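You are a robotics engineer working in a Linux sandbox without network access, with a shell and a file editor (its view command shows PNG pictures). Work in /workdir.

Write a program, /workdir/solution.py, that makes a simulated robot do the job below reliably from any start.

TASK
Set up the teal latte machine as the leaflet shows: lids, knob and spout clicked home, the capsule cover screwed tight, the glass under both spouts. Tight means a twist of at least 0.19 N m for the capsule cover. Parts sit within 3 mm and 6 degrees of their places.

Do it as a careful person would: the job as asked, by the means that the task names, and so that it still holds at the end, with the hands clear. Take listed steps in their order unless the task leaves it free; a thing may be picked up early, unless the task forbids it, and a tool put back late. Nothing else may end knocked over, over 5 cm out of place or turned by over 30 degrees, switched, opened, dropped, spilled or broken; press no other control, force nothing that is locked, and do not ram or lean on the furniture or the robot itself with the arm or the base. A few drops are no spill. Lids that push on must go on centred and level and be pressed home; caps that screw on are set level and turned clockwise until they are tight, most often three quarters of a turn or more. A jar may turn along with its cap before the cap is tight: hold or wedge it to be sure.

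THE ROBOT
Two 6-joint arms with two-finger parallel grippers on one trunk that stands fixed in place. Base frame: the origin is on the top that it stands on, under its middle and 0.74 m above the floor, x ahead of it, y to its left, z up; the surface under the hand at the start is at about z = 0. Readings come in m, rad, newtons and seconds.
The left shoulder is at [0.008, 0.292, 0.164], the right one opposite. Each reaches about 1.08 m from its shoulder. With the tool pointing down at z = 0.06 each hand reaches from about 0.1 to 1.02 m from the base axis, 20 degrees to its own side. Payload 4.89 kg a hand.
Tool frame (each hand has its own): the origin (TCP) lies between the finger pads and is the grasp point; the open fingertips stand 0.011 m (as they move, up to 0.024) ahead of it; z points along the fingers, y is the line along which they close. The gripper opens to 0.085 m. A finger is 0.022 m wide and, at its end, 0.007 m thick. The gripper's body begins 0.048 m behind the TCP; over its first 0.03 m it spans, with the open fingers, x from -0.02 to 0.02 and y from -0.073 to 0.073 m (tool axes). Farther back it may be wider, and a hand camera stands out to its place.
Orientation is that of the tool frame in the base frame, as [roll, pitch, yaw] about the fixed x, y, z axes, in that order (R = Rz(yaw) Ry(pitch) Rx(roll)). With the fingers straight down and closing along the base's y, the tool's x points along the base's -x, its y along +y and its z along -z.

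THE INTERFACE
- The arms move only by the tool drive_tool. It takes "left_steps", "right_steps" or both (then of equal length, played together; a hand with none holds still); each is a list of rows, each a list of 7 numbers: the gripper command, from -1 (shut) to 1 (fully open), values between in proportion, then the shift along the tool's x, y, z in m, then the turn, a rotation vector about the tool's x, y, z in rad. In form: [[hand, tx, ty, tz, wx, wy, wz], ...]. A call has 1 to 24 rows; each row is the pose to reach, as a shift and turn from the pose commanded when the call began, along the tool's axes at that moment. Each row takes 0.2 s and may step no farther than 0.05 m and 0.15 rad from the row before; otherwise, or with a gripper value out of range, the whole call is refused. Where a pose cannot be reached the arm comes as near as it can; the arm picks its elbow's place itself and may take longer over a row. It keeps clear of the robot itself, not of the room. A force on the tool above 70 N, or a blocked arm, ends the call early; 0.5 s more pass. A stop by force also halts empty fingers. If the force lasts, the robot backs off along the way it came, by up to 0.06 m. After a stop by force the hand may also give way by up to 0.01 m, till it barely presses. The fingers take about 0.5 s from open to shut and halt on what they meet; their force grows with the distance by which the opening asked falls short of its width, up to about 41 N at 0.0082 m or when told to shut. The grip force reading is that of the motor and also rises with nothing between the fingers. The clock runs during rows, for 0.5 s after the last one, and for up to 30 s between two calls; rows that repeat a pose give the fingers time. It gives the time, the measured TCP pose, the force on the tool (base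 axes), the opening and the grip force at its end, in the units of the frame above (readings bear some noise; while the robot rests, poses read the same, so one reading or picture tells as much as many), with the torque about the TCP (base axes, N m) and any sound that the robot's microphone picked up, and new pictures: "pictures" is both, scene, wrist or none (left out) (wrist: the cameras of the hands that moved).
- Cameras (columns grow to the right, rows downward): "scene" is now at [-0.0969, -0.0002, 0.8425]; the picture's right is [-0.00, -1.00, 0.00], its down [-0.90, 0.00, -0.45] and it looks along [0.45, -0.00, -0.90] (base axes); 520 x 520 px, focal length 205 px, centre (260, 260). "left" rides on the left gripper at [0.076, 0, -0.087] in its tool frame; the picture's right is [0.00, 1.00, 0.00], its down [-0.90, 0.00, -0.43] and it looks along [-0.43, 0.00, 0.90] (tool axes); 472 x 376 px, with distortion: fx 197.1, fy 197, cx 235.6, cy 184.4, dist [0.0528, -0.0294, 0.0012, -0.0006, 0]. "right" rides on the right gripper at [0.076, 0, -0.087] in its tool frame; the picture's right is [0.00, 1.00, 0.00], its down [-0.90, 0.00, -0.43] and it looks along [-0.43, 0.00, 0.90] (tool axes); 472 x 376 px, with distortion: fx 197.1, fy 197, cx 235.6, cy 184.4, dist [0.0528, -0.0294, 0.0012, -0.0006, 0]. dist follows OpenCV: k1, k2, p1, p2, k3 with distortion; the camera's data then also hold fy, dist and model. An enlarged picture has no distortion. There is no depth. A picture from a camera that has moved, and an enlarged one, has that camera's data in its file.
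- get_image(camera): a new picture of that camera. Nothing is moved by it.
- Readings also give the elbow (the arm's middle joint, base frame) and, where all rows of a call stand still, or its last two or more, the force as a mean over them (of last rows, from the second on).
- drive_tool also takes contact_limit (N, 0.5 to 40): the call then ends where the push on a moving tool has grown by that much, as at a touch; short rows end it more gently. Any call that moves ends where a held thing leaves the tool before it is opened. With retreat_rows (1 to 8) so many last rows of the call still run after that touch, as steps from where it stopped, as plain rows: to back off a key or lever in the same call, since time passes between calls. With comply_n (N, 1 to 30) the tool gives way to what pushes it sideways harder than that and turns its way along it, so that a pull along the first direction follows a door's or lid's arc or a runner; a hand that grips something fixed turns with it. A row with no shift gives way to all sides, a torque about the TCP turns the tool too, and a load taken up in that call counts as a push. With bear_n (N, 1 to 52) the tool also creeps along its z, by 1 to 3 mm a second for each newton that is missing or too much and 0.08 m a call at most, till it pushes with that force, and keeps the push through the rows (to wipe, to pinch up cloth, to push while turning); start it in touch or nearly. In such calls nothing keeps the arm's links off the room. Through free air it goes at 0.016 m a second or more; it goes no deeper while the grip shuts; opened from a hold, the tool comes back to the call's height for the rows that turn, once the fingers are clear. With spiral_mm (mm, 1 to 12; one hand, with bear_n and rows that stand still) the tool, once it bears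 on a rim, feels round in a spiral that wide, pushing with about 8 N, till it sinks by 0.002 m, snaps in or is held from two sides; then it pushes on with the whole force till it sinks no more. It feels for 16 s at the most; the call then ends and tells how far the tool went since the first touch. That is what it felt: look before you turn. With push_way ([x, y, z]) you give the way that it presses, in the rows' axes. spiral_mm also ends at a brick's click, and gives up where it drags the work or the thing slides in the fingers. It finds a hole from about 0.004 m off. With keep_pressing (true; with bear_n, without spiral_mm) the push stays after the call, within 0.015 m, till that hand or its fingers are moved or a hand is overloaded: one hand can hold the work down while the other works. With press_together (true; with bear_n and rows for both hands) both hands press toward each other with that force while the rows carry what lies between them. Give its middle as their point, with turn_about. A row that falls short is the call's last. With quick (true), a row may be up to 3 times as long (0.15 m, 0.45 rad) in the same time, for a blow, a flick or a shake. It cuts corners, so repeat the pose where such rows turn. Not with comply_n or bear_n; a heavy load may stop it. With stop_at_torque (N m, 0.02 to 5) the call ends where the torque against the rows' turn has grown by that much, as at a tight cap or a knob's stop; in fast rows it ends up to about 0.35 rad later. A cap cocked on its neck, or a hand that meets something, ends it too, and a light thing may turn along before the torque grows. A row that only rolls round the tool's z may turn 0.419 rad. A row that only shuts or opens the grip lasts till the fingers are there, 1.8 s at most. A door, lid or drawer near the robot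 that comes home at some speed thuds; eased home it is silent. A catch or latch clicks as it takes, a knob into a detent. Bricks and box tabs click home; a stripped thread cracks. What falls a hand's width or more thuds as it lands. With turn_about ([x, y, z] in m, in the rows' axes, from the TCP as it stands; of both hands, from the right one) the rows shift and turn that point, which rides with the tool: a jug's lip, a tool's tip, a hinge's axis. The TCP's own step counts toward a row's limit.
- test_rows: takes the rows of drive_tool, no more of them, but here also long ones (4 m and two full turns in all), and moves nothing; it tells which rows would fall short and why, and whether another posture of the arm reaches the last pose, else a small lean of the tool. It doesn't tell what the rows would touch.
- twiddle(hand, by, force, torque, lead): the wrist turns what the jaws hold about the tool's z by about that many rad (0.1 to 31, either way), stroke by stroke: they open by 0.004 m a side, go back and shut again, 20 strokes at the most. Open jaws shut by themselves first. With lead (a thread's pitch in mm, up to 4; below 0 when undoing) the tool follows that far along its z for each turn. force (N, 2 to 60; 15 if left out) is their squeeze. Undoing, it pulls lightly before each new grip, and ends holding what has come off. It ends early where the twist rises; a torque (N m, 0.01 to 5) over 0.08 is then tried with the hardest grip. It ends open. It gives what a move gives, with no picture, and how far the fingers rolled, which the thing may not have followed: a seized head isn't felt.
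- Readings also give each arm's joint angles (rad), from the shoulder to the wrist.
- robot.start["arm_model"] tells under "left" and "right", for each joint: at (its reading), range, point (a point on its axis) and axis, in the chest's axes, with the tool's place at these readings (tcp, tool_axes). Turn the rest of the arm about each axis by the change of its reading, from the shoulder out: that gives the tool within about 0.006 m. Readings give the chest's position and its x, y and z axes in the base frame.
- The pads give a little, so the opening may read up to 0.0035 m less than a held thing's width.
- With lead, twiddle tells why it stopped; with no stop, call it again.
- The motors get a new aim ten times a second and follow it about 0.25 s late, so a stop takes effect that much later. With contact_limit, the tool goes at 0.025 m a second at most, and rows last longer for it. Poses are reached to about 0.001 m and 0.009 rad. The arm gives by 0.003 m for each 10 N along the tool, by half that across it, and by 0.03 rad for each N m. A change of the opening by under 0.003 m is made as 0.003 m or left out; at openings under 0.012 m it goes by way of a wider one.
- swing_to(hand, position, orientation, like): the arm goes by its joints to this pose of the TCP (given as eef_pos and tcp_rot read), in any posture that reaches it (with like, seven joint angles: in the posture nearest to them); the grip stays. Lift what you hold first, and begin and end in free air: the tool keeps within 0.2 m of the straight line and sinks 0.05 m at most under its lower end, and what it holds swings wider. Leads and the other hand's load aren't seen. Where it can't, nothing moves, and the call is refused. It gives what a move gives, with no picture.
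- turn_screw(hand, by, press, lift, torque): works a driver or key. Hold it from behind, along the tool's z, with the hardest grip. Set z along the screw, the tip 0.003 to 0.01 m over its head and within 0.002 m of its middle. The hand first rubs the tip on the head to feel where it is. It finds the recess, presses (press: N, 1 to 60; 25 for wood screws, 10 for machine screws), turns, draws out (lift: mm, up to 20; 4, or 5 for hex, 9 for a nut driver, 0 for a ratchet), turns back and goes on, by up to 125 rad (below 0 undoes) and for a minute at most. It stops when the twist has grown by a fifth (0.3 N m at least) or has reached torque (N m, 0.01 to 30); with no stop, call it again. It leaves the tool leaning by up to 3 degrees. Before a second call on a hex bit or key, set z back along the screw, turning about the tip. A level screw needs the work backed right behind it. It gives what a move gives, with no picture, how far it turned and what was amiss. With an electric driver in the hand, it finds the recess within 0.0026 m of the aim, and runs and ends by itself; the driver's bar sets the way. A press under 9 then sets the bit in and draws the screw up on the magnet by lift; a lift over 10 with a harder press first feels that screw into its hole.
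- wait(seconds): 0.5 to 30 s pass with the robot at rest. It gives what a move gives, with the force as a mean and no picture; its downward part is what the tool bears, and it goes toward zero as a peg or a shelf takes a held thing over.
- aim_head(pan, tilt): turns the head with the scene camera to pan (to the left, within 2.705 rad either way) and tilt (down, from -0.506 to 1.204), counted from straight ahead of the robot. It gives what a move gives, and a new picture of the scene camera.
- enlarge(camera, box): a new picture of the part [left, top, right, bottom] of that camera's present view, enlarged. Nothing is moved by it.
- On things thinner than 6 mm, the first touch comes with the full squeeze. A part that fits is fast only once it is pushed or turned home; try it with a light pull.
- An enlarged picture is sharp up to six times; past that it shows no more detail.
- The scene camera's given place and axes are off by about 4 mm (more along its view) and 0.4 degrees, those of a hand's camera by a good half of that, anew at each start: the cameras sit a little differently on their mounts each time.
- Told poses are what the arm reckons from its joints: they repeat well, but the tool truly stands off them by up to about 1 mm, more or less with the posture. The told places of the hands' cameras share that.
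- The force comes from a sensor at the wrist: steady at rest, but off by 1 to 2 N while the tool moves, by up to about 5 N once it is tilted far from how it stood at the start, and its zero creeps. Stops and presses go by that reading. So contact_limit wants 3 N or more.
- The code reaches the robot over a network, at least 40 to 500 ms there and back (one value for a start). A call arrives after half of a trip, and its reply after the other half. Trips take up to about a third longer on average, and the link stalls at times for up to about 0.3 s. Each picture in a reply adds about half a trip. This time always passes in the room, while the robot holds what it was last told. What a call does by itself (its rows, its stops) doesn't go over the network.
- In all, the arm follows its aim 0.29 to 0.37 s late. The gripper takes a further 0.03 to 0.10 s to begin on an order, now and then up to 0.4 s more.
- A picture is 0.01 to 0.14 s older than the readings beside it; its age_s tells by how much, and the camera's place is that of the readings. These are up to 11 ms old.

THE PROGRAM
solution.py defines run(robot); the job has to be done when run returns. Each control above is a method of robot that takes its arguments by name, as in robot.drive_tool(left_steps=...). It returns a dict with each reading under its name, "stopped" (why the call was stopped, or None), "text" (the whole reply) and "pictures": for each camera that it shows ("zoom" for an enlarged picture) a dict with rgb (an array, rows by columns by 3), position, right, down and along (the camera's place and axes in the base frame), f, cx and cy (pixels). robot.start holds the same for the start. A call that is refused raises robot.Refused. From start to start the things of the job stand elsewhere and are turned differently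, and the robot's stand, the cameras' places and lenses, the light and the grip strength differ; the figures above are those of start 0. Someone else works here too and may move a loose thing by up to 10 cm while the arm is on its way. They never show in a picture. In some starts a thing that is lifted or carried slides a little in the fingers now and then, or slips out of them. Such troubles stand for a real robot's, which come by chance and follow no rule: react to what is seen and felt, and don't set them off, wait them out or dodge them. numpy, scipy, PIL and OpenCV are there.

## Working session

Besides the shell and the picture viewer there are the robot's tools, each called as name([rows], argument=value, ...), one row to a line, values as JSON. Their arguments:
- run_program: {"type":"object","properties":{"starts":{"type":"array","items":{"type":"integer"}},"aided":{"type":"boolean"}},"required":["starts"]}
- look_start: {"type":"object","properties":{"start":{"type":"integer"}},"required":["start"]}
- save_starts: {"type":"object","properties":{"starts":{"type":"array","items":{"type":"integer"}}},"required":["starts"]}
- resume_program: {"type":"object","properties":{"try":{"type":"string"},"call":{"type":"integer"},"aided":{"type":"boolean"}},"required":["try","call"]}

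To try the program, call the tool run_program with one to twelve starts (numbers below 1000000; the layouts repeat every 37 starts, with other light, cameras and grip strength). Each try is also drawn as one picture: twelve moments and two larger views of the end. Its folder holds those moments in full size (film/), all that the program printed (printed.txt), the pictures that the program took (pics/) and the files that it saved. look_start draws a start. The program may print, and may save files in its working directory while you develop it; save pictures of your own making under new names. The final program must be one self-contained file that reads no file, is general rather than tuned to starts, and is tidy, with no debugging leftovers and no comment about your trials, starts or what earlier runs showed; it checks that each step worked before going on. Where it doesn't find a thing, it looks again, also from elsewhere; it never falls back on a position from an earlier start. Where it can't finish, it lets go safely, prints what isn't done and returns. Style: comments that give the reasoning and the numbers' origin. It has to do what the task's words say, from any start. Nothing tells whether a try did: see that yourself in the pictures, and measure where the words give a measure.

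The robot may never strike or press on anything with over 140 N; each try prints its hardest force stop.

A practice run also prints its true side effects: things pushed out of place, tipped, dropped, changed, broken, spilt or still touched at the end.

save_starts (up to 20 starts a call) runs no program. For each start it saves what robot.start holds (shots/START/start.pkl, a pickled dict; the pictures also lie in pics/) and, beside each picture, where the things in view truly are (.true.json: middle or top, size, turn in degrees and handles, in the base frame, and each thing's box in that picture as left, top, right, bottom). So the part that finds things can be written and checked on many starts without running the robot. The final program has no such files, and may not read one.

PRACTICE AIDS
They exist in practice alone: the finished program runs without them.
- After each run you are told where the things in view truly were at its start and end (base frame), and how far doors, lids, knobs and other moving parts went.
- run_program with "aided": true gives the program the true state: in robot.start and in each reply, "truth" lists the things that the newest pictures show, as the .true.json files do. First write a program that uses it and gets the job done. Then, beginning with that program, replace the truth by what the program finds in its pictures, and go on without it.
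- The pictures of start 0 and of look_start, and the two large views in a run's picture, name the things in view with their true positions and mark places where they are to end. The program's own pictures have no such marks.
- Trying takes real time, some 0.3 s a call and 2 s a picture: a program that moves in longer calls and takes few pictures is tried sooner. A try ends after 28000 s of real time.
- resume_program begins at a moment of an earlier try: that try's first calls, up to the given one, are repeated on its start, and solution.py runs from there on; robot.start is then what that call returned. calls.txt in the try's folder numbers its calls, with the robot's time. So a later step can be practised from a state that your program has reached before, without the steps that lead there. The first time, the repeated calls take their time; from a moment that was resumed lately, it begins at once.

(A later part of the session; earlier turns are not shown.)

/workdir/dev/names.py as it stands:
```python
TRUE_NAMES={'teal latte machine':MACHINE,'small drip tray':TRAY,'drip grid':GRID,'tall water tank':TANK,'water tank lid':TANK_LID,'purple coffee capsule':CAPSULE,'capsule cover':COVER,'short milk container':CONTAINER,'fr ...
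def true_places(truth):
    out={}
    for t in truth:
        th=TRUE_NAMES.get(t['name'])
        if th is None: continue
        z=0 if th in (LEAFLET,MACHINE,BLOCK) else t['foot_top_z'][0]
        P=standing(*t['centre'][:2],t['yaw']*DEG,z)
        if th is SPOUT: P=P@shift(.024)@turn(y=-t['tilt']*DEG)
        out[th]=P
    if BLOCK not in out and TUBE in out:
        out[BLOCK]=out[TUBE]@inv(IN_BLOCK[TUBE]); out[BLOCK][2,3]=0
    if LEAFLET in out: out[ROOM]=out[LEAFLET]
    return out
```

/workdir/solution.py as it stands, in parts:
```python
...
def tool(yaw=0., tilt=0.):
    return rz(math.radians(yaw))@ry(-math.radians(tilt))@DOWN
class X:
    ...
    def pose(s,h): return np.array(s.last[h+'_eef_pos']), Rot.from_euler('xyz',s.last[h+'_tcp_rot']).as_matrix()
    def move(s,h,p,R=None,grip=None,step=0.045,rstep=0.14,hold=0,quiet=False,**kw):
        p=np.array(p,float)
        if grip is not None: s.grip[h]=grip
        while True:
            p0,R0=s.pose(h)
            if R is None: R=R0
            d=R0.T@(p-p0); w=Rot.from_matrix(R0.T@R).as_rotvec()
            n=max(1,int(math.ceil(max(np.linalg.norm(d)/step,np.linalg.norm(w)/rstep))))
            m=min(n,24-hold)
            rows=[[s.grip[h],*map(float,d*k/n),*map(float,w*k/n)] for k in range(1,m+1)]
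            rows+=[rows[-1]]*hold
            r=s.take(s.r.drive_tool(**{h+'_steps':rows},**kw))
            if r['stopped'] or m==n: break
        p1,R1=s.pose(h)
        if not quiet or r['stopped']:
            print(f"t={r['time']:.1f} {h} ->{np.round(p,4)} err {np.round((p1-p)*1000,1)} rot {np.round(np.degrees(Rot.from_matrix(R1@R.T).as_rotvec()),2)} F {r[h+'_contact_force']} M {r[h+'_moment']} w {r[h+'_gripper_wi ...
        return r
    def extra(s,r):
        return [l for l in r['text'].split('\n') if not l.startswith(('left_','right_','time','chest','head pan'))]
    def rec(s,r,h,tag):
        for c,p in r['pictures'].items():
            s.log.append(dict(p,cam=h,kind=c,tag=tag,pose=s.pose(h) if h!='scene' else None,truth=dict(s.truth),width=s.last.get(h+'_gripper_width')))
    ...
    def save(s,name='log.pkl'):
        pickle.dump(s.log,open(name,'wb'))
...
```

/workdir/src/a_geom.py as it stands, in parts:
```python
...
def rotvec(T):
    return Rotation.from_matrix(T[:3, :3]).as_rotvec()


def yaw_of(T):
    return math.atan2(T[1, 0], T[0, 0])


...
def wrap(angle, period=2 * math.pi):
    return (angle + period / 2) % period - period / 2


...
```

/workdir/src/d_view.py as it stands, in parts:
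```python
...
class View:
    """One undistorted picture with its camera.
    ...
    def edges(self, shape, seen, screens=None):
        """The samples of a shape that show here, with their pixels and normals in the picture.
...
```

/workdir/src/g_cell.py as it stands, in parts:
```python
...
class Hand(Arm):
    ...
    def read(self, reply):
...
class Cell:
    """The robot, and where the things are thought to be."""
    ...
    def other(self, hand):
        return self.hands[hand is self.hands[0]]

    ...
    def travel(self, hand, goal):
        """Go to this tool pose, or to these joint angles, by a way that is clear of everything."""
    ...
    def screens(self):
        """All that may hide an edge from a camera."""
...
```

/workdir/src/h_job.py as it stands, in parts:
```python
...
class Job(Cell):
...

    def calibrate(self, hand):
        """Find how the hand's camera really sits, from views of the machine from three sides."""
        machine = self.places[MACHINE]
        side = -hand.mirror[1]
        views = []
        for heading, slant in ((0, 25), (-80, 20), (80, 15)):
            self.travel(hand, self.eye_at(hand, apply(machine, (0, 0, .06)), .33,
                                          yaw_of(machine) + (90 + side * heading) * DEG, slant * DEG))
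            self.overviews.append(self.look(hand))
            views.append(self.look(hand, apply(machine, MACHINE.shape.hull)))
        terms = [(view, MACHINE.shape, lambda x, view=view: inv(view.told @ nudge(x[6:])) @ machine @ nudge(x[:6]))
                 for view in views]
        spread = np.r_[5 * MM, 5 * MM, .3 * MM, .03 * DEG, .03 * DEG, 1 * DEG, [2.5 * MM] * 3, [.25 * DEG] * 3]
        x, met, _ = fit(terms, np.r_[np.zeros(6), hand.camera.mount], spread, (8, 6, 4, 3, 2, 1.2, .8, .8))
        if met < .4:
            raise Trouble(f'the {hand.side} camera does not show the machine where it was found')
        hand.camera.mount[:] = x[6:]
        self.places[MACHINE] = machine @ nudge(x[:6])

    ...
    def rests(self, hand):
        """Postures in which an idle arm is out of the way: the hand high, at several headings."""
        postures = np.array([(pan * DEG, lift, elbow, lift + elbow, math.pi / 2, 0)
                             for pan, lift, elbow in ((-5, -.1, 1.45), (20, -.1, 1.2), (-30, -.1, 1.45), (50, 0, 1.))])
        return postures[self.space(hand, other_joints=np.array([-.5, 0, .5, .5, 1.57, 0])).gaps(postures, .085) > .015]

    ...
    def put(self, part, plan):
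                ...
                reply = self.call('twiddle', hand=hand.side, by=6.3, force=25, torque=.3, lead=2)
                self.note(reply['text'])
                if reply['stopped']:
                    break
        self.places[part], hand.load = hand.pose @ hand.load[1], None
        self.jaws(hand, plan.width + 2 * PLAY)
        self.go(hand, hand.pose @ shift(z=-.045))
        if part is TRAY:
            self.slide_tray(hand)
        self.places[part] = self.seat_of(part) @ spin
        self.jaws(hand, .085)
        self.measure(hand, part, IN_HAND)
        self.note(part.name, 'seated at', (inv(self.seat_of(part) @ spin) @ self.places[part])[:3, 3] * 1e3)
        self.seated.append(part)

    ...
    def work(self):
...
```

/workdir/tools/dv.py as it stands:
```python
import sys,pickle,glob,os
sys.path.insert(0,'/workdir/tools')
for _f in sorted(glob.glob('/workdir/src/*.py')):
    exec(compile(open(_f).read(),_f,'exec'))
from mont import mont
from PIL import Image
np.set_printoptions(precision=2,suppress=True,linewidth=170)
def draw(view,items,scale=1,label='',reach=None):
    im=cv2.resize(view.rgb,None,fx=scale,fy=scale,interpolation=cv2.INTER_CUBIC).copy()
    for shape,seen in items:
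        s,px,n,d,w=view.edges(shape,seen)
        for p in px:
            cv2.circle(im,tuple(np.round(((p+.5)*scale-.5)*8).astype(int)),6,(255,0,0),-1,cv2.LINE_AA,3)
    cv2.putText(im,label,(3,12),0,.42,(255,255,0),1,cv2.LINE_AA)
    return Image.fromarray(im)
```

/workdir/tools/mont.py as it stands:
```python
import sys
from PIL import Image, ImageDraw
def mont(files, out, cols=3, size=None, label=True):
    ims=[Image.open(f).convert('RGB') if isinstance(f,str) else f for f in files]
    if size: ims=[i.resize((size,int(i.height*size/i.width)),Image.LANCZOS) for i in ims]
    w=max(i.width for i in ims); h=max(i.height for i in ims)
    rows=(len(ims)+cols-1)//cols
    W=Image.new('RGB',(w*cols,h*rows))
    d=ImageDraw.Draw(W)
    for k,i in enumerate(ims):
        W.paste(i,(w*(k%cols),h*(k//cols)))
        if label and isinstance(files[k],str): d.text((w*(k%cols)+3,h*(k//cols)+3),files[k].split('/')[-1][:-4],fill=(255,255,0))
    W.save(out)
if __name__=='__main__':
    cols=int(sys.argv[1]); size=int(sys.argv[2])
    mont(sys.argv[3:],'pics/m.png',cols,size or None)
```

```bash
cd /workdir && cat > tools/build.py <<'E'
import sys,glob
parts=sorted(glob.glob('/workdir/src/*.py'))+['/workdir/dev/%s.py'%n for n in sys.argv[1:]]
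open('/workdir/solution.py','w').write(''.join(open(p).read() for p in parts))
compile(open('/workdir/solution.py').read(),'solution.py','exec')
print('built',sum(1 for _ in open('/workdir/solution.py')),'lines')
E
cat > dev/log.py <<'E'

import pickle, traceback, os
from PIL import Image as _Image
np.set_printoptions(precision=2,suppress=True,linewidth=200)
DEV={'truth':{},'n':0,'log':[],'job':None}
os.makedirs('fits',exist_ok=True)
_call=Cell.call
def _logged(self,control,**a):
    DEV['job']=self; DEV['n']+=1
    r=_call(self,control,**a)
    for t in r.get('truth') or []: DEV['truth'][t['name']]=t
    extra=[l for l in r['text'].split('\n') if l and not l.startswith(('left_','right_','time','chest','head pan','left:','right:','zoom','scene'))]
    h=[x for x in self.hands if x.side+'_steps' in a or a.get('hand')==x.side]
    if h and (r['stopped'] or extra or control!='drive_tool' or DEV.get('all')):
        h=h[0]; print(f"    #{DEV['n']} t={r['time']:.0f} {control} {h.side} p={h.pose[:3,3]*1e3} F={h.force} M={h.moment} w={h.width*1e3:.1f} ff={r[h.side+'_finger_force']}", {k:v for k,v in a.items() if 'steps' not in k}, ' | '.join(extra)[:330])
    for k,p in r['pictures'].items():
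        DEV['log'].append(dict(p,n=DEV['n'],kind=k,cam=a.get('camera'),truth=dict(DEV['truth']),seen=[t['name'] for t in r.get('truth') or []],
            places={t.name:P.copy() for t,P in self.places.items()},
            hands={x.side:dict(pose=x.pose.copy(),joints=x.joints.copy(),width=x.width,mount=x.camera.mount.copy(),load=x.load and (x.load[0].name,x.load[1].copy())) for x in self.hands}))
    return r
Cell.call=_logged
_refit=refit
def refit(views,thing,pose,spread,*a,**k):
    new,met=_refit(views,thing,pose,spread,*a,**k)
    d=inv(pose)@new; tr=true_places(DEV['truth'].values()).get(thing); v=views[-1]
    print(f"    #{DEV['n']} fit {thing.name} met {met:.2f} moved {(new[:3,3]-pose[:3,3])*1e3} {rotvec(d)/DEG}", '' if tr is None else f"vs truth {(new[:3,3]-tr[:3,3])*1e3} {wrap(yaw_of(new)-yaw_of(tr),thing.period or 1e-9)/DEG:.1f}")
    im=v.rgb.copy()
    for p in v.edges(thing.shape,inv(v.pose)@new)[1]: cv2.circle(im,tuple(np.round(p*8).astype(int)),6,(255,0,0),-1,cv2.LINE_AA,3)
    cv2.putText(im,f"{DEV['n']} {thing.name} {met:.2f}",(3,14),0,.5,(255,255,0),1,cv2.LINE_AA)
    _Image.fromarray(im).save(f"fits/{DEV['n']:04d}_{thing.name.replace(' ','_')}.jpg",quality=88)
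    return new,met
def _announce(name):
    f=getattr(Job,name,None)
    if f is None: return
    def g(self,*a,**k):
        d=[x.name if isinstance(x,Thing) else x.side if isinstance(x,Hand) else f"[{x.hand.side} cost {x.cost:.1f} tilt {math.asin(x.tool[2,0])/-DEG:.0f}]" if isinstance(x,Plan) else '' for x in a]
        print(f"#{DEV['n']} == {name}",*d)
        return f(self,*a,**k)
    setattr(Job,name,g)
for _n in ('take','put','calibrate','slide_tray','screw','press','find','set_down','insert','check'): _announce(_n)
def dev_save():
    L=[dict(p,rgb=cv2.imencode('.png',p['rgb'])[1]) for p in DEV['log']]
    pickle.dump(L,open('log.pkl','wb'))
E
cat > dev/aided.py <<'E'

def _survey(self):
    for t in self.robot.start['truth']: DEV['truth'][t['name']]=t
    self.overviews=[]
    self.places.update(true_places(DEV['truth'].values()))
    for hand in self.hands:
        self.travel(self.other(hand),self.rests(self.other(hand))[0])
        self.calibrate(hand)
        print('mount',hand.camera.mount[:3]*1e3,hand.camera.mount[3:]/DEG,'machine',self.places[MACHINE][:3,3]*1e3,yaw_of(self.places[MACHINE])/DEG)
        self.places.update({k:v for k,v in true_places(DEV['truth'].values()).items() if k is not MACHINE})
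    print('missing',[p.name for p in PARTS if p not in self.places])
Job.survey=_survey
def run(robot):
    try: Job(robot).work()
    except Exception: print(traceback.format_exc())
    dev_save()
E
python3 tools/build.py names log aided
```

```text
built 1188 lines
```

run_program(starts=[9], aided=true)

```text
start 9: the program ran to its end; ended at 6 s after 3 calls; force stops 0; side effects: none; picture: runs/006_start9/film.png
truly, at the start (base frame, m): teal latte machine middle [0.421, -0.066, 0.092], turned -90.0 degrees; small drip tray middle [0.142, 0.161, 0.012], turned -168.0 degrees; drip grid middle [0.252, -0.001, 0.007], turned -113.0 degrees; tall water tank middle [0.398, 0.177, 0.07], turned -93.0 degrees; purple coffee capsule middle [0.259, -0.126, 0.013], turned 157.0 degrees; short milk container middle [0.49, -0.362, 0.048], turned -57.0 degrees; suction tube middle [0.24, -0.307, 0.069], turned -106.0 degrees; latte glass middle [0.308, 0.164, 0.038], turned -48.0 degrees; water tank lid middle [0.533, 0.257, 0.013], turned 139.0 degrees; capsule cover middle [0.12, -0.108, 0.023], turned 82.0 degrees; frothing lid middle [0.355, -0.293, 0.015], turned 88.0 degrees; froth knob middle [0.141, -0.011, 0.011], turned -64.0 degrees; milk spout middle [0.26, -0.237, 0.038], turned -106.0 degrees; leaflet middle [0.624, -0.07, 0.233], turned -90.0 degrees; letter d middle [0.443, -0.546, 0.038], turned -90.0 degrees; letter e middle [0.443, -0.592, 0.038], turned -90.0 degrees
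truly, at the end (base frame, m): teal latte machine middle [0.421, -0.066, 0.092], turned -90.0 degrees; small drip tray middle [0.142, 0.161, 0.012], turned -168.0 degrees; drip grid middle [0.252, -0.001, 0.007], turned -113.0 degrees; tall water tank middle [0.398, 0.177, 0.07], turned -93.0 degrees; purple coffee capsule middle [0.259, -0.126, 0.013], turned 157.0 degrees; short milk container middle [0.49, -0.362, 0.048], turned -57.0 degrees; suction tube middle [0.24, -0.307, 0.069], turned -106.0 degrees; latte glass middle [0.308, 0.164, 0.038], turned -48.0 degrees; water tank lid middle [0.533, 0.257, 0.013], turned 139.0 degrees; capsule cover middle [0.12, -0.108, 0.023], turned 82.0 degrees; frothing lid middle [0.355, -0.293, 0.015], turned 88.0 degrees; froth knob middle [0.141, -0.011, 0.011], turned -64.0 degrees; milk spout middle [0.26, -0.237, 0.038], turned -106.0 degrees; leaflet middle [0.624, -0.07, 0.233], turned -90.0 degrees; drying block middle [0.253, -0.262, 0.018], turned -106.0 degrees
    #1 t=2 drive_tool right p=[ 509.6 -325.1  430.7] F=[0.1 0.1 0.5] M=[0.   0.   0.01] w=85.0 ff=0.0 {} right joints allow a turn about the tool's z of: [2.967, -2.967]
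#1 == calibrate left
    #2 t=5 drive_tool left p=[375.7 -65.8 293.9] F=[-0.2  0.9  0.2] M=[-0.1  -0.01 -0.01] w=85.0 ff=0.1 {} left joints allow a turn about the tool's z of: [3.84, -2.094]
Traceback (most recent call last):
  File "solution.py", line 1186, in run
    try: Job(robot).work()
         ~~~~~~~~~~~~~~~^^
  File "solution.py", line 1107, in work
    self.survey()
    ~~~~~~~~~~~^^
  File "solution.py", line 1180, in _survey
    self.calibrate(hand)
    ~~~~~~~~~~~~~~^^^^^^
  File "solution.py", line 1167, in g
    return f(self,*a,**k)
  File "solution.py", line 945, in calibrate
    self.overviews.append(self.look(hand))
                          ~~~~~~~~~^^^^^^
  File "solution.py", line 888, in look
    picture = self.call('get_image', camera=camera.name)['pictures'][camera.name]
              ~~~~~~~~~^^^^^^^^^^^^^^^^^^^^^^^^^^^^^^^^^
  File "solution.py", line 1139, in _logged
    r=_call(self,control,**a)
  File "solution.py", line 809, in call
    hand.read(reply)
    ~~~~~~~~~^^^^^^^
  File "solution.py", line 760, in read
    self.pose = shift(*reply[self.side + '_eef_pos'])
                       ~~~~~^^^^^^^^^^^^^^^^^^^^^^^^
KeyError: 'left_eef_pos'
```

```bash
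cd /workdir && python3 - <<'E'
s=open('src/g_cell.py').read()
s=s.replace('''        for hand in self.hands:
            hand.read(reply)
        return reply''','''        for hand in self.hands:
            if hand.side + '_eef_pos' in reply:
                hand.read(reply)
        return reply''')
open('src/g_cell.py','w').write(s)
s=open('dev/log.py').read()
s=s.replace("'zoom','scene'))]","'zoom','scene','left joints allow','right joints allow'))]")
open('dev/log.py','w').write(s)
E
python3 tools/build.py names log aided; wc -l src/*
```

```text
built 1189 lines
   84 src/a_geom.py
  139 src/b_shape.py
  193 src/c_kit.py
  144 src/d_view.py
  179 src/f_arm.py
  154 src/g_cell.py
  223 src/h_job.py
 1116 total
```

run_program(starts=[9], aided=true)

```text
start 9: the program ran to its end; ended at 440 s after 220 calls; force stops 0; side effects: none; picture: runs/007_start9/film.png
truly, at the start (base frame, m): teal latte machine middle [0.421, -0.066, 0.092], turned -90.0 degrees; small drip tray middle [0.142, 0.161, 0.012], turned -168.0 degrees; drip grid middle [0.252, -0.001, 0.007], turned -113.0 degrees; tall water tank middle [0.398, 0.177, 0.07], turned -93.0 degrees; purple coffee capsule middle [0.259, -0.126, 0.013], turned 157.0 degrees; short milk container middle [0.49, -0.362, 0.048], turned -57.0 degrees; suction tube middle [0.24, -0.307, 0.069], turned -106.0 degrees; latte glass middle [0.308, 0.164, 0.038], turned -48.0 degrees; water tank lid middle [0.533, 0.257, 0.013], turned 139.0 degrees; capsule cover middle [0.12, -0.108, 0.023], turned 82.0 degrees; frothing lid middle [0.355, -0.293, 0.015], turned 88.0 degrees; froth knob middle [0.141, -0.011, 0.011], turned -64.0 degrees; milk spout middle [0.26, -0.237, 0.038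], turned -106.0 degrees; leaflet middle [0.624, -0.07, 0.233], turned -90.0 degrees; letter d middle [0.443, -0.546, 0.038], turned -90.0 degrees; letter e middle [0.443, -0.592, 0.038], turned -90.0 degrees
truly, at the end (base frame, m): teal latte machine middle [0.421, -0.066, 0.092], turned -90.0 degrees; small drip tray middle [0.374, -0.068, 0.02], turned 90.0 degrees; drip grid middle [0.374, -0.068, 0.033], turned -90.0 degrees; tall water tank middle [0.441, 0.025, 0.082], turned -90.0 degrees; purple coffee capsule middle [0.445, -0.068, 0.188], turned 167.0 degrees; short milk container middle [0.376, -0.161, 0.06], turned -90.0 degrees; suction tube middle [0.24, -0.307, 0.069], turned -106.0 degrees; latte glass middle [0.308, 0.164, 0.038], turned -48.0 degrees; water tank lid middle [0.441, 0.025, 0.159], turned 90.0 degrees; capsule cover middle [0.446, -0.069, 0.198], turned -8.0 degrees; frothing lid middle [0.355, -0.293, 0.015], turned 88.0 degrees; froth knob middle [0.141, -0.011, 0.011], turned -64.0 degrees; milk spout middle [0.26, -0.237, 0.038], turned -106.0 degrees; leaflet middle [0.624, -0.07, 0.233], turned -90.0 degrees
3, -0.1, -0.22]
right_moment: [0.02, -0.01, -0.01]
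right_gripper_width: 0.0852
right_finger_force: 0.0
right_joint angles: [-0.091, -0.105, 0.0, 1.456, 1.356, 1.566, -0.003]
right_elbow: [0.0161, -0.4092, 0.587]
chest position: [0.0, 0.0001, 0.1639]
chest axes: [[1.0, 0.0, 0.0], [0.0, 1.0, 0.0], [0.0, 0.0, 1.0]]
head pan, tilt: [-0.208, 0.949]
fingers rolled: 2.897
strokes: 4
stopped: the twist at the wrist rose to the torque asked for
    #192 fit capsule cover met 0.65 moved [-0.1   0.52 -0.45] [-0.63 -0.3   0.06] vs truth [-0.71  1.76  0.23] -6.8
capsule cover seated at [ 0.23 -0.48 -0.45]
#192 == take milk container [right cost 2.6 tilt 15]
    #196 fit milk container met 0.66 moved [ 0.26  0.81 -0.63] [0.03 0.01 0.06] vs truth [ 0.26  0.81 -0.63] 0.1
    #200 fit milk container met 0.64 moved [-0.96  0.69  0.25] [-0.02  0.02 -0.24] vs truth [-0.7   1.5  -0.39] -0.2
    #203 fit milk container met 0.68 moved [ 0.16  0.43 -0.6 ] [-0.34  0.3   0.08] vs truth [-1.24  1.53 -0.79] -0.1
#203 == put milk container [right cost 2.6 tilt 15]
    #206 fit milk container met 0.17 moved [-1.02  1.11 -0.05] [ 0.29  0.19 -0.23] vs truth [-0.65  2.5   9.95] 0.0
    #207 fit machine met 0.71 moved [ 0.87  0.81 -0.7 ] [ 0.01  0.03 -0.2 ] vs truth [-0.22  1.49  0.02] -0.0
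    #214 t=428 drive_tool right p=[ 376.  -165.3  110.9] F=[-0.2 -0.1  1.1] M=[ 0.04 -0.08 -0.02] w=54.0 ff=35.0 {'contact_limit': 5} stopped in row 10 (right hand): the force on the tool changed by as much as was asked; the commanded pose now lies on the row's line, as far along as the tool got
milk container short of seat 7.800170606000634
    #218 fit milk container met 0.60 moved [ 0.94 -1.71 -1.37] [ 0.33 -0.19 -0.35] vs truth [ 0.65 -0.15 -0.07] -0.4
milk container seated at [ 1.7   0.94 -1.37]
#218 == take frothing lid [left cost 2.5 tilt 0]
Traceback (most recent call last):
  File "solution.py", line 1187, in run
    try: Job(robot).work()
         ~~~~~~~~~~~~~~~^^
  File "solution.py", line 1113, in work
    self.take(part, plans[0])
    ~~~~~~~~~^^^^^^^^^^^^^^^^
  File "solution.py", line 1168, in g
    return f(self,*a,**k)
  File "solution.py", line 1035, in take
    self.travel(hand, self.hover(part, self.places[part] @ plan.tool, self.places[part]))
    ~~~~~~~~~~~^^^^^^^^^^^^^^^^^^^^^^^^^^^^^^^^^^^^^^^^^^^^^^^^^^^^^^^^^^^^^^^^^^^^^^^^^^
  File "solution.py", line 863, in travel
    raise Trouble(f'no free way for the {hand.side} hand')
<run_path>.Trouble: no free way for the left hand
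```

```bash
cd /workdir && grep -v '^left_\|^right_\|^chest\|^head pan' runs/007_start9/printed.txt | cut -c1-330; python3 tools/mont.py 7 280 runs/007_start9/fits/*.jpg
```

```text
#1 == calibrate left
mount [ 0.69 -2.26 -4.27] [-0.22 -0.03  0.23] machine [420.94 -65.59  -0.03] -90.01561528326648
#12 == calibrate right
mount [ 0.77 -0.31 -2.04] [-0.2  -0.36  0.  ] machine [421.02 -64.54   0.01] -89.99252963167187
missing []
#22 == take drip tray [right cost 1.9 tilt 12]
    #26 fit drip tray met 0.83 moved [0.66 1.05 0.2 ] [ 0.   -0.    0.13] vs truth [0.66 1.05 0.2 ] 0.1
    #30 fit drip tray met 0.82 moved [0.03 1.26 0.07] [-0.   -0.   -0.04] vs truth [0.7  2.3  0.27] 0.1
    #34 fit drip tray met 0.74 moved [ 0.37 -1.29 -0.27] [-0.56 -0.17  0.42] vs truth [ 0.79  0.6  -0.5 ] 0.5
#34 == put drip tray [right cost 1.9 tilt 12]
    #36 fit drip tray met 0.60 moved [-0.17 -0.28 -0.11] [-0.97 -0.01  0.35] vs truth [ 0.34 -0.53 -0.08] 0.2
    #37 fit machine met 0.61 moved [-0.86  0.24 -0.02] [-0.   -0.01  0.44] vs truth [-0.84  1.7  -0.  ] 0.4
    #44 t=80 drive_tool right p=[318.9 -67.9  60.3] F=[-0.6 -2.  -0.7] M=[-0.14  0.02 -0.12] w=56.0 ff=34.8 {'contact_limit': 5} stopped in row 6 (right hand): the force on the tool changed by as much as was asked; the commanded pose now lies on the row's line, as far along as the tool got
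drip tray short of seat 23.255910073858654
#46 == slide_tray right
pushed to [  3.07 -94.    18.37]
    #54 fit drip tray met 0.69 moved [1.97 1.02 0.98] [-1.68  0.08 -0.43] vs truth [ 2.15  2.36 -2.97] -1.0
drip tray seated at [ 1.   -1.98  0.98]
#54 == take drip grid [right cost 2.8 tilt 26]
    #57 fit drip grid met 0.84 moved [ 0.4   1.06 -0.2 ] [ 0.01 -0.    0.11] vs truth [ 0.4   1.06 -0.2 ] 0.1
    #61 fit drip grid met 0.77 moved [-0.26 -0.13  0.34] [ 0.03 -0.01 -0.06] vs truth [0.14 0.93 0.14] 0.0
    #69 fit drip grid met 0.86 moved [1.2  1.31 0.02] [ 0.32 -0.01 -1.1 ] vs truth [ 0.34  1.72 -0.37] 0.1
#69 == put drip grid [right cost 2.8 tilt 26]
    #71 fit drip grid met 0.92 moved [0.68 0.32 0.11] [-0.41 -0.14 -0.32] vs truth [0.16 1.57 1.08] -0.5
    #72 fit drip tray met 0.72 moved [0.76 0.08 0.04] [-0.    0.    0.04] vs truth [ 2.91  2.44 -2.92] -0.9
    #79 t=136 drive_tool right p=[340.4 -67.7  56.3] F=[-1.   0.6  0.8] M=[-0.08 -0.15 -0.02] w=56.0 ff=35.3 {'contact_limit': 5} stopped in row 7 (right hand): the force on the tool changed by as much as was asked; the commanded pose now lies on the row's line, as far along as the tool got
drip grid short of seat 4.693816138130441
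    #83 fit drip grid met 0.54 moved [ 1.04 -1.06  0.54] [ 0.35 -0.13 -0.53] vs truth [ 1.44  0.44 -2.39] -0.5
drip grid seated at [1.06 1.05 0.51]
#83 == take water tank [right cost 1.3 tilt 0]
    #86 fit water tank met 0.74 moved [-0.11  1.12 -1.04] [0.   0.04 0.23] vs truth [-0.11  1.12 -1.04] 0.2
    #90 fit water tank met 0.73 moved [0.17 0.23 0.62] [-0.01  0.03 -0.02] vs truth [ 0.05  1.35 -0.42] 0.2
    #94 fit water tank met 0.71 moved [-0.21  1.01 -0.24] [ 0.09  0.36 -0.12] vs truth [ 0.25  2.86 -0.76] 0.1
#94 == put water tank [right cost 1.3 tilt 0]
    #96 fit water tank met 0.75 moved [ 0.43 -1.55  0.25] [-0.05 -0.56 -0.25] vs truth [0.16 0.43 0.48] 0.2
    #97 fit machine met 0.79 moved [ 0.26 -0.43  0.3 ] [ 0.02  0.06 -0.5 ] vs truth [-0.59  1.27  0.3 ] -0.1
water tank short of seat -1.6300602198556502
    #108 fit water tank met 0.70 moved [-0.05 -0.93 -1.73] [-0.06 -0.29  0.4 ] vs truth [ 0.47  0.32 -0.52] 0.3
water tank seated at [ 0.93 -0.04 -1.73]
#108 == take tank lid [left cost 1.1 tilt 0]
    #112 fit tank lid met 0.90 moved [-0.19  0.11  0.41] [-0.01  0.02 -0.25] vs truth [-0.19  0.11  0.41] -0.2
    #116 fit tank lid met 0.78 moved [-0.49  0.58  0.12] [ 0.   -0.01  0.03] vs truth [-0.67  0.69  0.53] -0.2
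    #121 fit tank lid met 0.86 moved [0.62 0.33 0.27] [ 0.35 -0.28 -0.36] vs truth [-0.86  0.    0.61] -0.6
#121 == put tank lid [left cost 1.1 tilt 0]
    #123 fit tank lid met 0.82 moved [ 0.21  0.59 -0.64] [-0.03  0.34 -0.07] vs truth [-0.38  0.55  0.98] -0.7
    #124 fit water tank met 0.73 moved [ 0.42 -1.09 -0.02] [-0.   -0.06  0.1 ] vs truth [ 0.89 -0.77 -0.54] 0.4
    #128 t=222 drive_tool left p=[440.2  25.3 185.4] F=[0.  0.  1.4] M=[0.08 0.06 0.01] w=12.0 ff=31.6 {'contact_limit': 5} stopped in row 9 (left hand): the force on the tool changed by as much as was asked; the commanded pose now lies on the row's line, as far along as the tool got
tank lid short of seat 1.9244349462611
    #129 t=225 drive_tool left p=[440.5  25.4 183.8] F=[-4.2  4.5 37.3] M=[ 0.17  0.16 -0.03] w=12.0 ff=31.8 {'contact_limit': 40} heard: snap
tank lid short after press 0.3244349462610818
    #133 fit tank lid met 0.86 moved [ 0.07 -0.11  1.09] [-0.26  0.82 -0.2 ] vs truth [0.2  0.07 0.55] 0.2
tank lid seated at [-0.12 -0.07  1.09]
#133 == take capsule [left cost 1.0 tilt 0]
    #137 fit capsule met 0.81 moved [ 0.42  1.43 -0.02] [0.   0.   0.03] vs truth [ 0.42  1.43 -0.02] -0.0
    #141 fit capsule met 0.80 moved [-0.11  0.29 -0.05] [ 0.  0. -0.] vs truth [ 0.3   1.73 -0.07] 0.0
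    #147 fit capsule met 0.85 moved [ 0.21 -0.07 -0.04] [ 0.14  0.25 -0.  ] vs truth [-0.49  0.76 -0.42] -0.0
#147 == put capsule [left cost 1.0 tilt 0]
    #149 fit capsule met 0.49 moved [-1.49  0.99 -0.21] [ 0.02  0.2  -0.  ] vs truth [-1.43  2.27  4.07] 0.0
    #150 fit machine met 0.75 moved [-0.47 -1.02  0.44] [-0.03 -0.1   0.23] vs truth [-1.06  0.24  0.74] 0.2
    #157 t=271 drive_tool left p=[445.8 -68.7 220.5] F=[-0.3 -0.3  0.5] M=[0.09 0.05 0.02] w=24.8 ff=17.9 {'contact_limit': 5} stopped in row 5 (left hand): the force on the tool changed by as much as was asked; the commanded pose now lies on the row's line, as far along as the tool got
capsule short of seat 9.65436721959842
    #161 fit capsule met 0.82 moved [-0.6   1.33 -0.07] [ 0.13  0.3  -0.  ] vs truth [-0.22  1.09  0.65] -0.0
capsule seated at [ 0.92 -1.13 -0.07]
#161 == take capsule cover [left cost 2.3 tilt 0]
    #164 fit capsule cover met 0.89 moved [ 0.14  1.14 -0.4 ] [ 0.   -0.   -0.43] vs truth [ 0.14  1.14 -0.4 ] -0.4
    #168 fit capsule cover met 0.83 moved [ 0.1   0.26 -0.08] [-0.01  0.01 -0.  ] vs truth [ 0.24  1.4  -0.47] -0.4
    #176 fit capsule cover met 0.86 moved [ 0.48 -0.6  -0.07] [-0.08  0.01  0.09] vs truth [ 0.33  1.5  -0.64] -0.3
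#176 == put capsule cover [left cost 2.3 tilt 0]
    #178 fit capsule cover met 0.82 moved [ 0.57 -0.65 -0.28] [ 0.08 -0.08 -0.17] vs truth [-0.45  1.16 -0.52] -0.9
    #179 fit machine met 0.75 moved [-0.04  0.44 -0.02] [-0.02 -0.02 -0.02] vs truth [-1.1   0.68  0.72] 0.2
    #186 t=320 drive_tool left p=[444.9 -67.9 213.7] F=[-0.4  0.1  1. ] M=[ 0.03 -0.03  0.01] w=54.4 ff=32.8 {'contact_limit': 5} stopped in row 8 (left hand): the force on the tool changed by as much as was asked; the commanded pose now lies on the row's line, as far along as the tool got
capsule cover short of seat 3.2901527264496133
    #187 t=350 twiddle left p=[445.3 -68.4 211. ] F=[-0.4  0.  -0.1] M=[ 0.02 -0.07  0.01] w=68.4 ff=0.0 {'hand': 'left', 'by': 6.3, 'force': 25, 'torque': 0.3, 'lead': 2} fingers rolled: 6.301 | strokes: 4
time: 350.3
fingers rolled: 6.301
strokes: 4
    #188 t=377 twiddle left p=[445.2 -68.1 210.5] F=[-0.3 -0.1  0.2] M=[ 0.04 -0.06  0.02] w=68.0 ff=0.1 {'hand': 'left', 'by': 6.3, 'force': 25, 'torque': 0.3, 'lead': 2} fingers rolled: 2.897 | strokes: 4 | stopped: the twist at the wrist rose to the torque asked for
time: 376.8
fingers rolled: 2.897
strokes: 4
stopped: the twist at the wrist rose to the torque asked for
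    #192 fit capsule cover met 0.65 moved [-0.1   0.52 -0.45] [-0.63 -0.3   0.06] vs truth [-0.71  1.76  0.23] -6.8
capsule cover seated at [ 0.23 -0.48 -0.45]
#192 == take milk container [right cost 2.6 tilt 15]
    #196 fit milk container met 0.66 moved [ 0.26  0.81 -0.63] [0.03 0.01 0.06] vs truth [ 0.26  0.81 -0.63] 0.1
    #200 fit milk container met 0.64 moved [-0.96  0.69  0.25] [-0.02  0.02 -0.24] vs truth [-0.7   1.5  -0.39] -0.2
    #203 fit milk container met 0.68 moved [ 0.16  0.43 -0.6 ] [-0.34  0.3   0.08] vs truth [-1.24  1.53 -0.79] -0.1
#203 == put milk container [right cost 2.6 tilt 15]
    #206 fit milk container met 0.17 moved [-1.02  1.11 -0.05] [ 0.29  0.19 -0.23] vs truth [-0.65  2.5   9.95] 0.0
    #207 fit machine met 0.71 moved [ 0.87  0.81 -0.7 ] [ 0.01  0.03 -0.2 ] vs truth [-0.22  1.49  0.02] -0.0
    #214 t=428 drive_tool right p=[ 376.  -165.3  110.9] F=[-0.2 -0.1  1.1] M=[ 0.04 -0.08 -0.02] w=54.0 ff=35.0 {'contact_limit': 5} stopped in row 10 (right hand): the force on the tool changed by as much as was asked; the commanded pose now lies on the row's line, as far along as the tool got
milk container short of seat 7.800170606000634
    #218 fit milk container met 0.60 moved [ 0.94 -1.71 -1.37] [ 0.33 -0.19 -0.35] vs truth [ 0.65 -0.15 -0.07] -0.4
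milk container seated at [ 1.7   0.94 -1.37]
#218 == take frothing lid [left cost 2.5 tilt 0]
Traceback (most recent call last):
  File "solution.py", line 1187, in run
    try: Job(robot).work()
         ~~~~~~~~~~~~~~~^^
  File "solution.py", line 1113, in work
    self.take(part, plans[0])
    ~~~~~~~~~^^^^^^^^^^^^^^^^
  File "solution.py", line 1168, in g
    return f(self,*a,**k)
  File "solution.py", line 1035, in take
    self.travel(hand, self.hover(part, self.places[part] @ plan.tool, self.places[part]))
    ~~~~~~~~~~~^^^^^^^^^^^^^^^^^^^^^^^^^^^^^^^^^^^^^^^^^^^^^^^^^^^^^^^^^^^^^^^^^^^^^^^^^^
  File "solution.py", line 863, in travel
    raise Trouble(f'no free way for the {hand.side} hand')
<run_path>.Trouble: no free way for the left hand
```

View /workdir/pics/m.png

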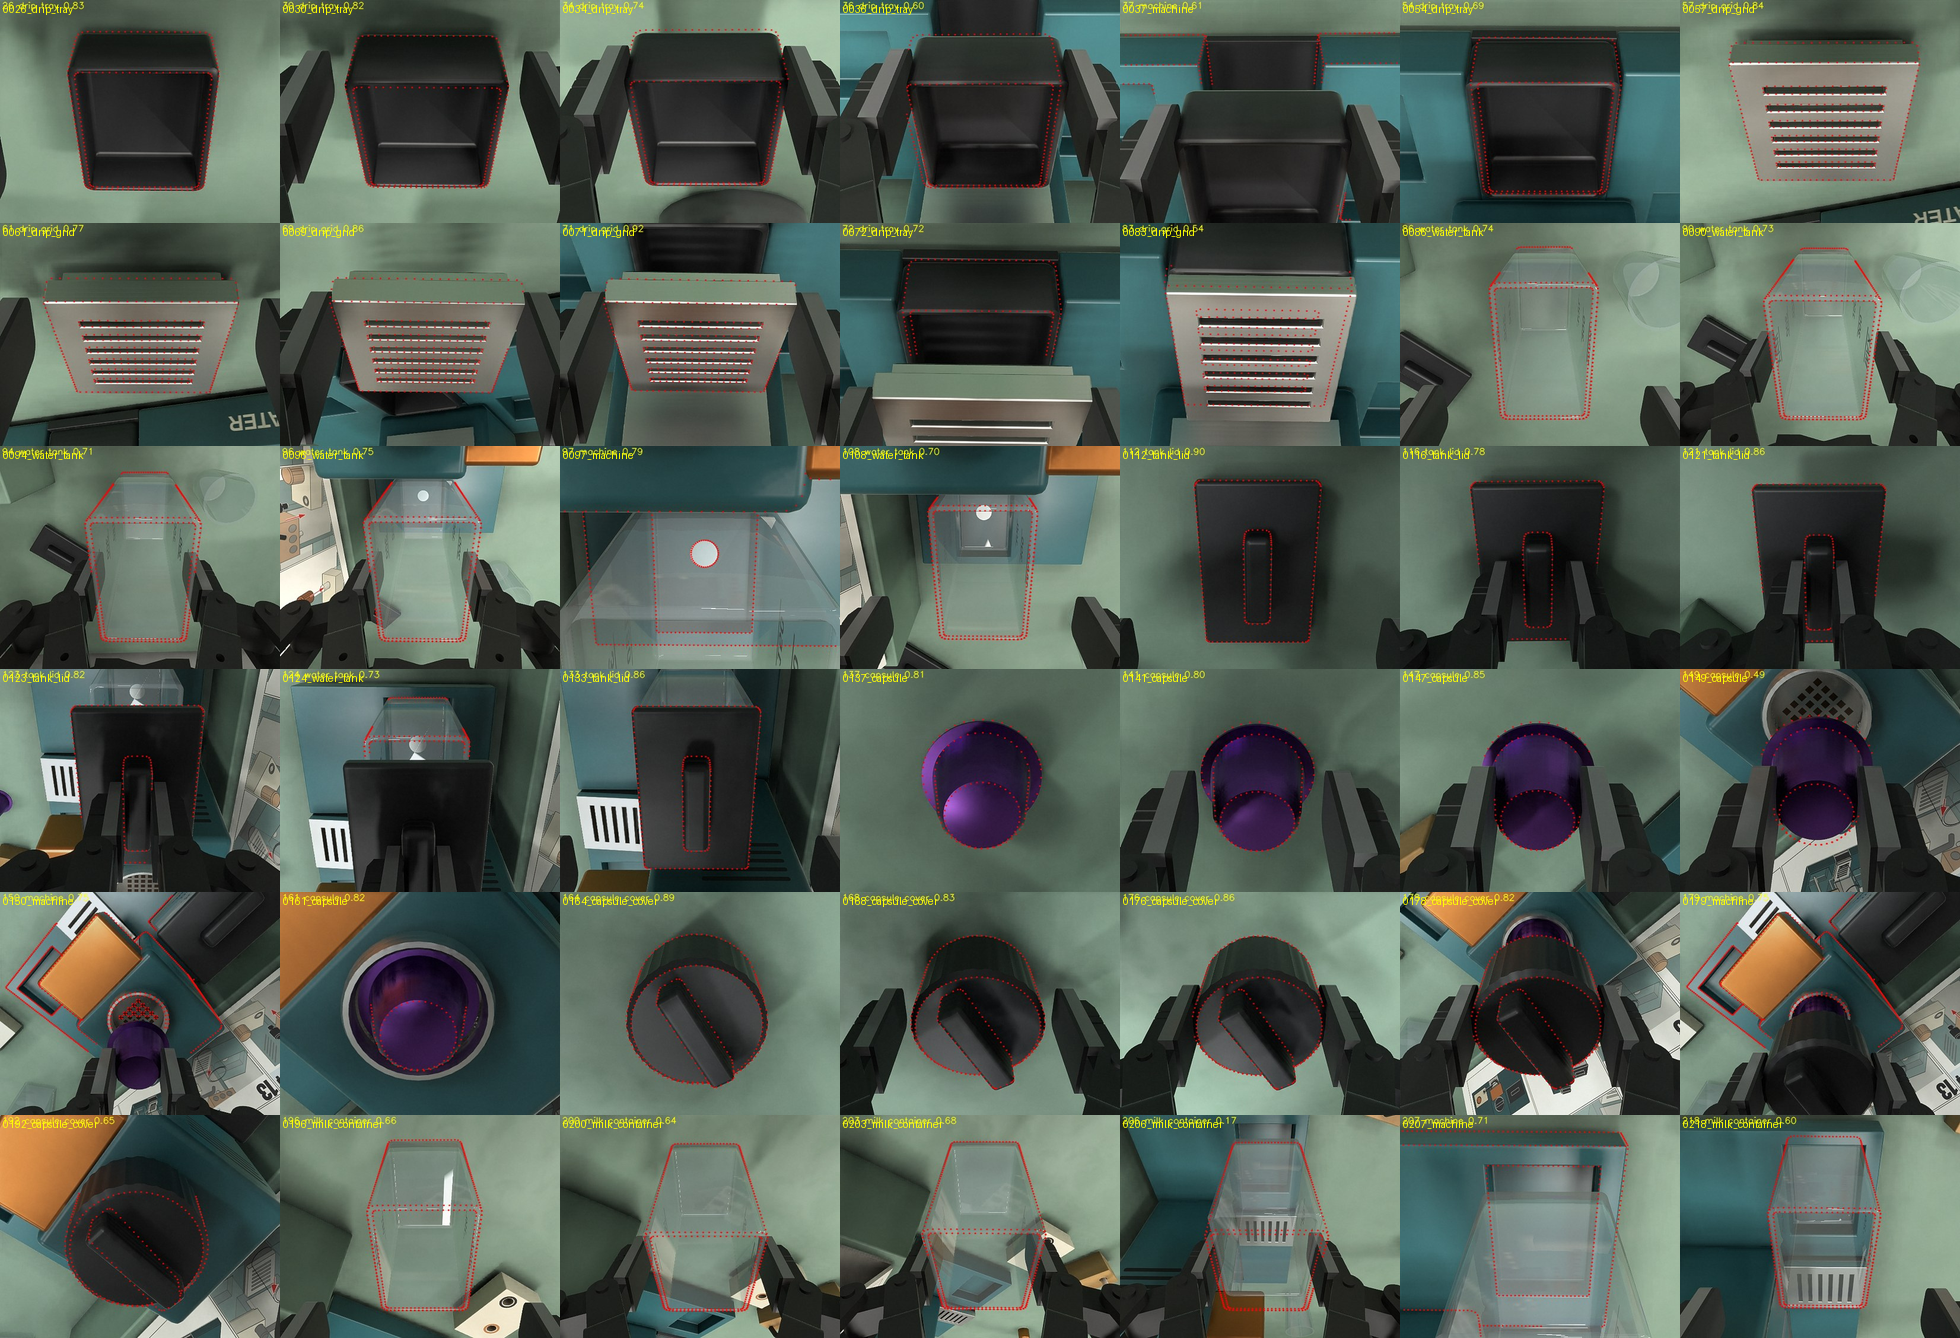

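```bash
cd /workdir && cat >> tools/dv.py <<'E'
exec(open('/workdir/dev/names.py').read())
BY_NAME={t.name:t for t in PARTS+[MACHINE,BLOCK,LEAFLET,ROOM,BENCH,MAST]}
def load_log(run):
    L=pickle.load(open(glob.glob(f'/workdir/runs/{run}*/log.pkl')[0],'rb'))
    for p in L: p['rgb']=cv2.imdecode(p['rgb'],cv2.IMREAD_UNCHANGED)
    return L
class Fake:
    def __init__(s,i=0): s.start=pickle.load(open(f'/workdir/shots/{i}/start.pkl','rb'))
def job_at(p,start=0):
    j=Job(Fake(start)); j.places={BY_NAME[k]:v for k,v in p['places'].items()}
    for h in j.hands:
        d=p['hands'][h.side]; h.pose=d['pose']; h.joints=d['joints']; h.width=d['width']; h.camera.mount[:]=d['mount']; h.load=d['load'] and (BY_NAME[d['load'][0]],d['load'][1])
    return j
def view_of(p,j=None):
    j=j or job_at(p); h=[h for h in j.hands if h.side==p['cam']]; h=h[0] if h else None
    v=View(p,h.camera.mount if h else np.zeros(6))
    if h: h.pose=v.told@inv(h.camera.on_carrier)
    v.screens=j.screens(); return j,h,v
E
cat > dev/t3.py <<'E'
exec(open('/workdir/tools/dv.py').read())
L=load_log('007')
np.set_printoptions(precision=6); print(L[3]['position'],L[3]['right'],L[3]['f'],L[3]['cx'],L[3]['cy']); s=Fake(0).start; print(s['left_eef_pos'],s['left_tcp_rot'],s['pictures']['left']['position'], Job(Fake(0)).hands[0].camera.on_carrier, Job(Fake(5)).hands[1].camera.on_carrier); np.set_printoptions(precision=2)
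for p in L:
    j,h,v=view_of(p); d=inv(p['hands'][h.side]['pose'])@h.pose
    s=f"{p['n']} {h.side} stale {d[:3,3]*1e3} {rotvec(d)/DEG}"
    if h.load:
        part,held=h.load; P,met=refit([v],part,h.pose@held,IN_HAND); H=inv(h.pose)@P
        s+=f" {part.name} met {met:.2f} inhand {H[:3,3]*1e3} ydir {np.degrees(np.arcsin(H[1,:3].clip(-1,1)))} tilt {np.degrees(np.arcsin(H[0,2])):.2f}"
    print(s)
E
python3 dev/t3.py
```

```text
[0.4025 0.0464 0.37  ] [ 0.9853  0.1708 -0.    ] 351.8 215.2 325.3
[0.5567, 0.0721, 0.3692] [-3.141, 0.0, -3.141] [0.4814 0.0719 0.4566] [[-0.000789 -0.902245 -0.431222  0.0753  ]
 [ 0.999999 -0.001281  0.000852 -0.000207]
 [-0.001321 -0.431221  0.902245 -0.0874  ]
 [ 0.        0.        0.        1.      ]] [[ 0.000483 -0.902553 -0.430578  0.075001]
 [ 1.        0.000322  0.000446  0.001518]
 [-0.000264 -0.430578  0.902553 -0.087201]
 [ 0.        0.        0.        1.      ]]
3 left stale [-0.33  0.26  0.3 ] [ 0.32  0.02 -0.02]
4 left stale [-0.43  0.35  0.24] [ 0.32  0.03 -0.02]
6 left stale [ 0.36  0.34 -0.34] [-0.02 -0.01 -0.06]
7 left stale [ 0.37  0.25 -0.34] [-0.02 -0.01 -0.07]
10 left stale [ 0.17 -0.68  0.07] [0.15 0.21 0.01]
11 left stale [ 0.2  -0.62  0.07] [0.15 0.21 0.03]
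14 right stale [1.31 0.93 0.  ] [ 0.21  0.06 -0.04]
15 right stale [ 1.2   0.82 -0.06] [ 0.21  0.07 -0.04]
17 right stale [-0.57 -0.23  0.73] [ 0.17  0.16 -0.  ]
18 right stale [-0.55 -0.16  0.73] [0.18 0.16 0.01]
21 right stale [ 3.36 -0.74 -0.44] [ 0.05 -0.07 -0.03]
22 right stale [ 3.25 -0.74 -0.54] [ 0.04 -0.07 -0.05]
26 right stale [-0.63 -0.81  0.81] [ 0.11  0.14 -0.03]
30 right stale [-0.55 -1.14  0.73] [ 0.12  0.16 -0.  ]
34 right stale [-0.42 -0.99  0.84] [ 0.16  0.22 -0.04] drip tray met 0.74 inhand [-27.69   0.81  38.11] ydir [89.85 -0.15  0.02] tilt -11.26
36 right stale [1.15 1.02 0.16] [ 0.17 -0.01 -0.  ] drip tray met 0.71 inhand [-28.95   0.72  38.02] ydir [89.87 -0.13  0.01] tilt -10.39
37 right stale [1.16 1.05 0.16] [ 0.17 -0.   -0.02] drip tray met 0.70 inhand [-28.31   0.84  38.66] ydir [89.58 -0.41 -0.08] tilt -10.88
54 right stale [1.24 1.24 0.02] [ 0.23 -0.05 -0.05]
57 right stale [ 1.94  1.01 -0.58] [ 0.12 -0.01 -0.09]
61 right stale [ 2.05  0.56 -0.91] [ 0.08 -0.08 -0.11]
69 right stale [ 2.24  1.04 -0.68] [ 0.19 -0.1  -0.01] drip grid met 0.87 inhand [-18.47  -0.02  41.51] ydir [-89.08  -0.89  -0.26] tilt -26.08
71 right stale [ 1.26  1.17 -0.01] [ 0.14 -0.05 -0.09] drip grid met 0.89 inhand [-18.53   0.1   41.53] ydir [-88.65  -1.35  -0.05] tilt -26.22
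72 right stale [ 1.27  1.16 -0.01] [ 0.14 -0.04 -0.08] drip grid met 0.92 inhand [-18.3    0.52  41.58] ydir [-88.69  -1.31  -0.09] tilt -26.80
83 right stale [ 1.21  1.   -0.19] [ 0.23 -0.04 -0.05]
86 right stale [-0.47 -0.81  0.3 ] [0.15 0.16 0.09]
90 right stale [-0.4  -0.79 -0.11] [0.13 0.11 0.01]
94 right stale [-0.52 -0.41  0.06] [ 0.19  0.17 -0.01] water tank met 0.73 inhand [ -1.41   1.14 132.61] ydir [ -0.02 -89.85  -0.15] tilt 0.71
96 right stale [-0.7  -1.02  0.41] [0.15 0.21 0.05] water tank met 0.74 inhand [ -0.32   0.95 132.27] ydir [  0.05 -89.91  -0.07] tilt 0.36
97 right stale [-0.71 -1.01  0.6 ] [0.15 0.21 0.05] water tank met 0.86 inhand [  0.6    1.14 132.32] ydir [  0.41 -89.55  -0.18] tilt -0.00
108 right stale [-0.64 -0.75  0.19] [0.19 0.19 0.04]
112 left stale [ 0.09  0.75 -0.32] [ 0.09 -0.11 -0.03]
116 left stale [ 0.06  0.83 -0.28] [ 0.1  -0.19 -0.06]
121 left stale [-0.15  0.94 -0.07] [ 0.14 -0.07 -0.07] tank lid met 0.88 inhand [-0.25 -0.35 37.43] ydir [  0.21 -89.66   0.26] tilt -0.45
123 left stale [0.69 1.23 0.1 ] [-0.07 -0.1  -0.11] tank lid met 0.89 inhand [-0.1  -0.12 36.71] ydir [  0.27 -89.72   0.1 ] tilt -0.27
124 left stale [0.69 1.24 0.1 ] [-0.08 -0.1  -0.11] tank lid met 0.89 inhand [-0.1  -0.09 37.18] ydir [  0.18 -89.82   0.06] tilt -0.59
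133 left stale [ 0.58  1.04 -0.01] [ 0.01 -0.09 -0.09]
137 left stale [0.04 0.69 0.14] [ 0.1  -0.14  0.04]
141 left stale [0.2  0.79 0.09] [ 0.09 -0.04  0.01]
147 left stale [ 0.07  0.9  -0.22] [ 0.11 -0.07  0.  ] capsule met 0.85 inhand [-0.35 -0.07 34.89] ydir [-29.6  -60.4   -0.08] tilt 0.75
149 left stale [-0.17  0.45 -0.07] [ 0.14 -0.15 -0.04] capsule met 0.49 inhand [ 1.5  -0.13 35.17] ydir [-29.6  -60.4   -0.22] tilt 0.75
150 left stale [-0.18  0.29 -0.08] [ 0.15 -0.15 -0.04] capsule met 0.45 inhand [ 1.64 -0.12 35.26] ydir [-29.6  -60.4   -0.24] tilt 0.91
161 left stale [-0.05  0.86 -0.42] [ 0.14 -0.11  0.  ]
164 left stale [1.07 0.52 0.01] [-0.04 -0.01 -0.08]
168 left stale [1.4  0.46 0.07] [-0.11 -0.08 -0.04]
176 left stale [ 1.16  0.81 -0.07] [-0.07 -0.01 -0.03] capsule cover met 0.85 inhand [-0.63 -0.27 34.45] ydir [-30.02 -59.98   0.09] tilt -0.22
178 left stale [0.32 0.75 0.03] [ 0.19 -0.1  -0.01] capsule cover met 0.81 inhand [-0.66 -0.16 34.68] ydir [-29.89 -60.11   0.05] tilt -0.29
179 left stale [ 0.33  0.73 -0.06] [ 0.19 -0.09 -0.01] capsule cover met 0.78 inhand [-0.88 -0.1  34.71] ydir [-29.8  -60.2   -0.02] tilt -0.03
192 left stale [0.25 1.21 0.04] [ 0.1  -0.11 -0.07]
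196 right stale [-0.05 -1.79  0.93] [-0.02  0.29  0.06]
200 right stale [-0.11 -1.64  0.4 ] [ 0.04  0.21 -0.04]
203 right stale [-0.23 -1.91  0.97] [ 0.01  0.22 -0.04] milk container met 0.68 inhand [17.37  1.32 87.3 ] ydir [  0.21 -89.73  -0.17] tilt -14.37
206 right stale [-0.63 -0.8   0.93] [ 0.1   0.15 -0.09] milk container met 0.22 inhand [15.24 -0.37 88.69] ydir [  0.18 -89.48  -0.48] tilt -15.09
207 right stale [-0.72 -0.66  0.18] [-0.01  0.66 -0.07] milk container met 0.78 inhand [15.01  0.84 88.76] ydir [  0.47 -89.11   0.76] tilt -14.26
218 right stale [-0.28 -0.81  0.96] [ 0.14  0.21 -0.03]
```

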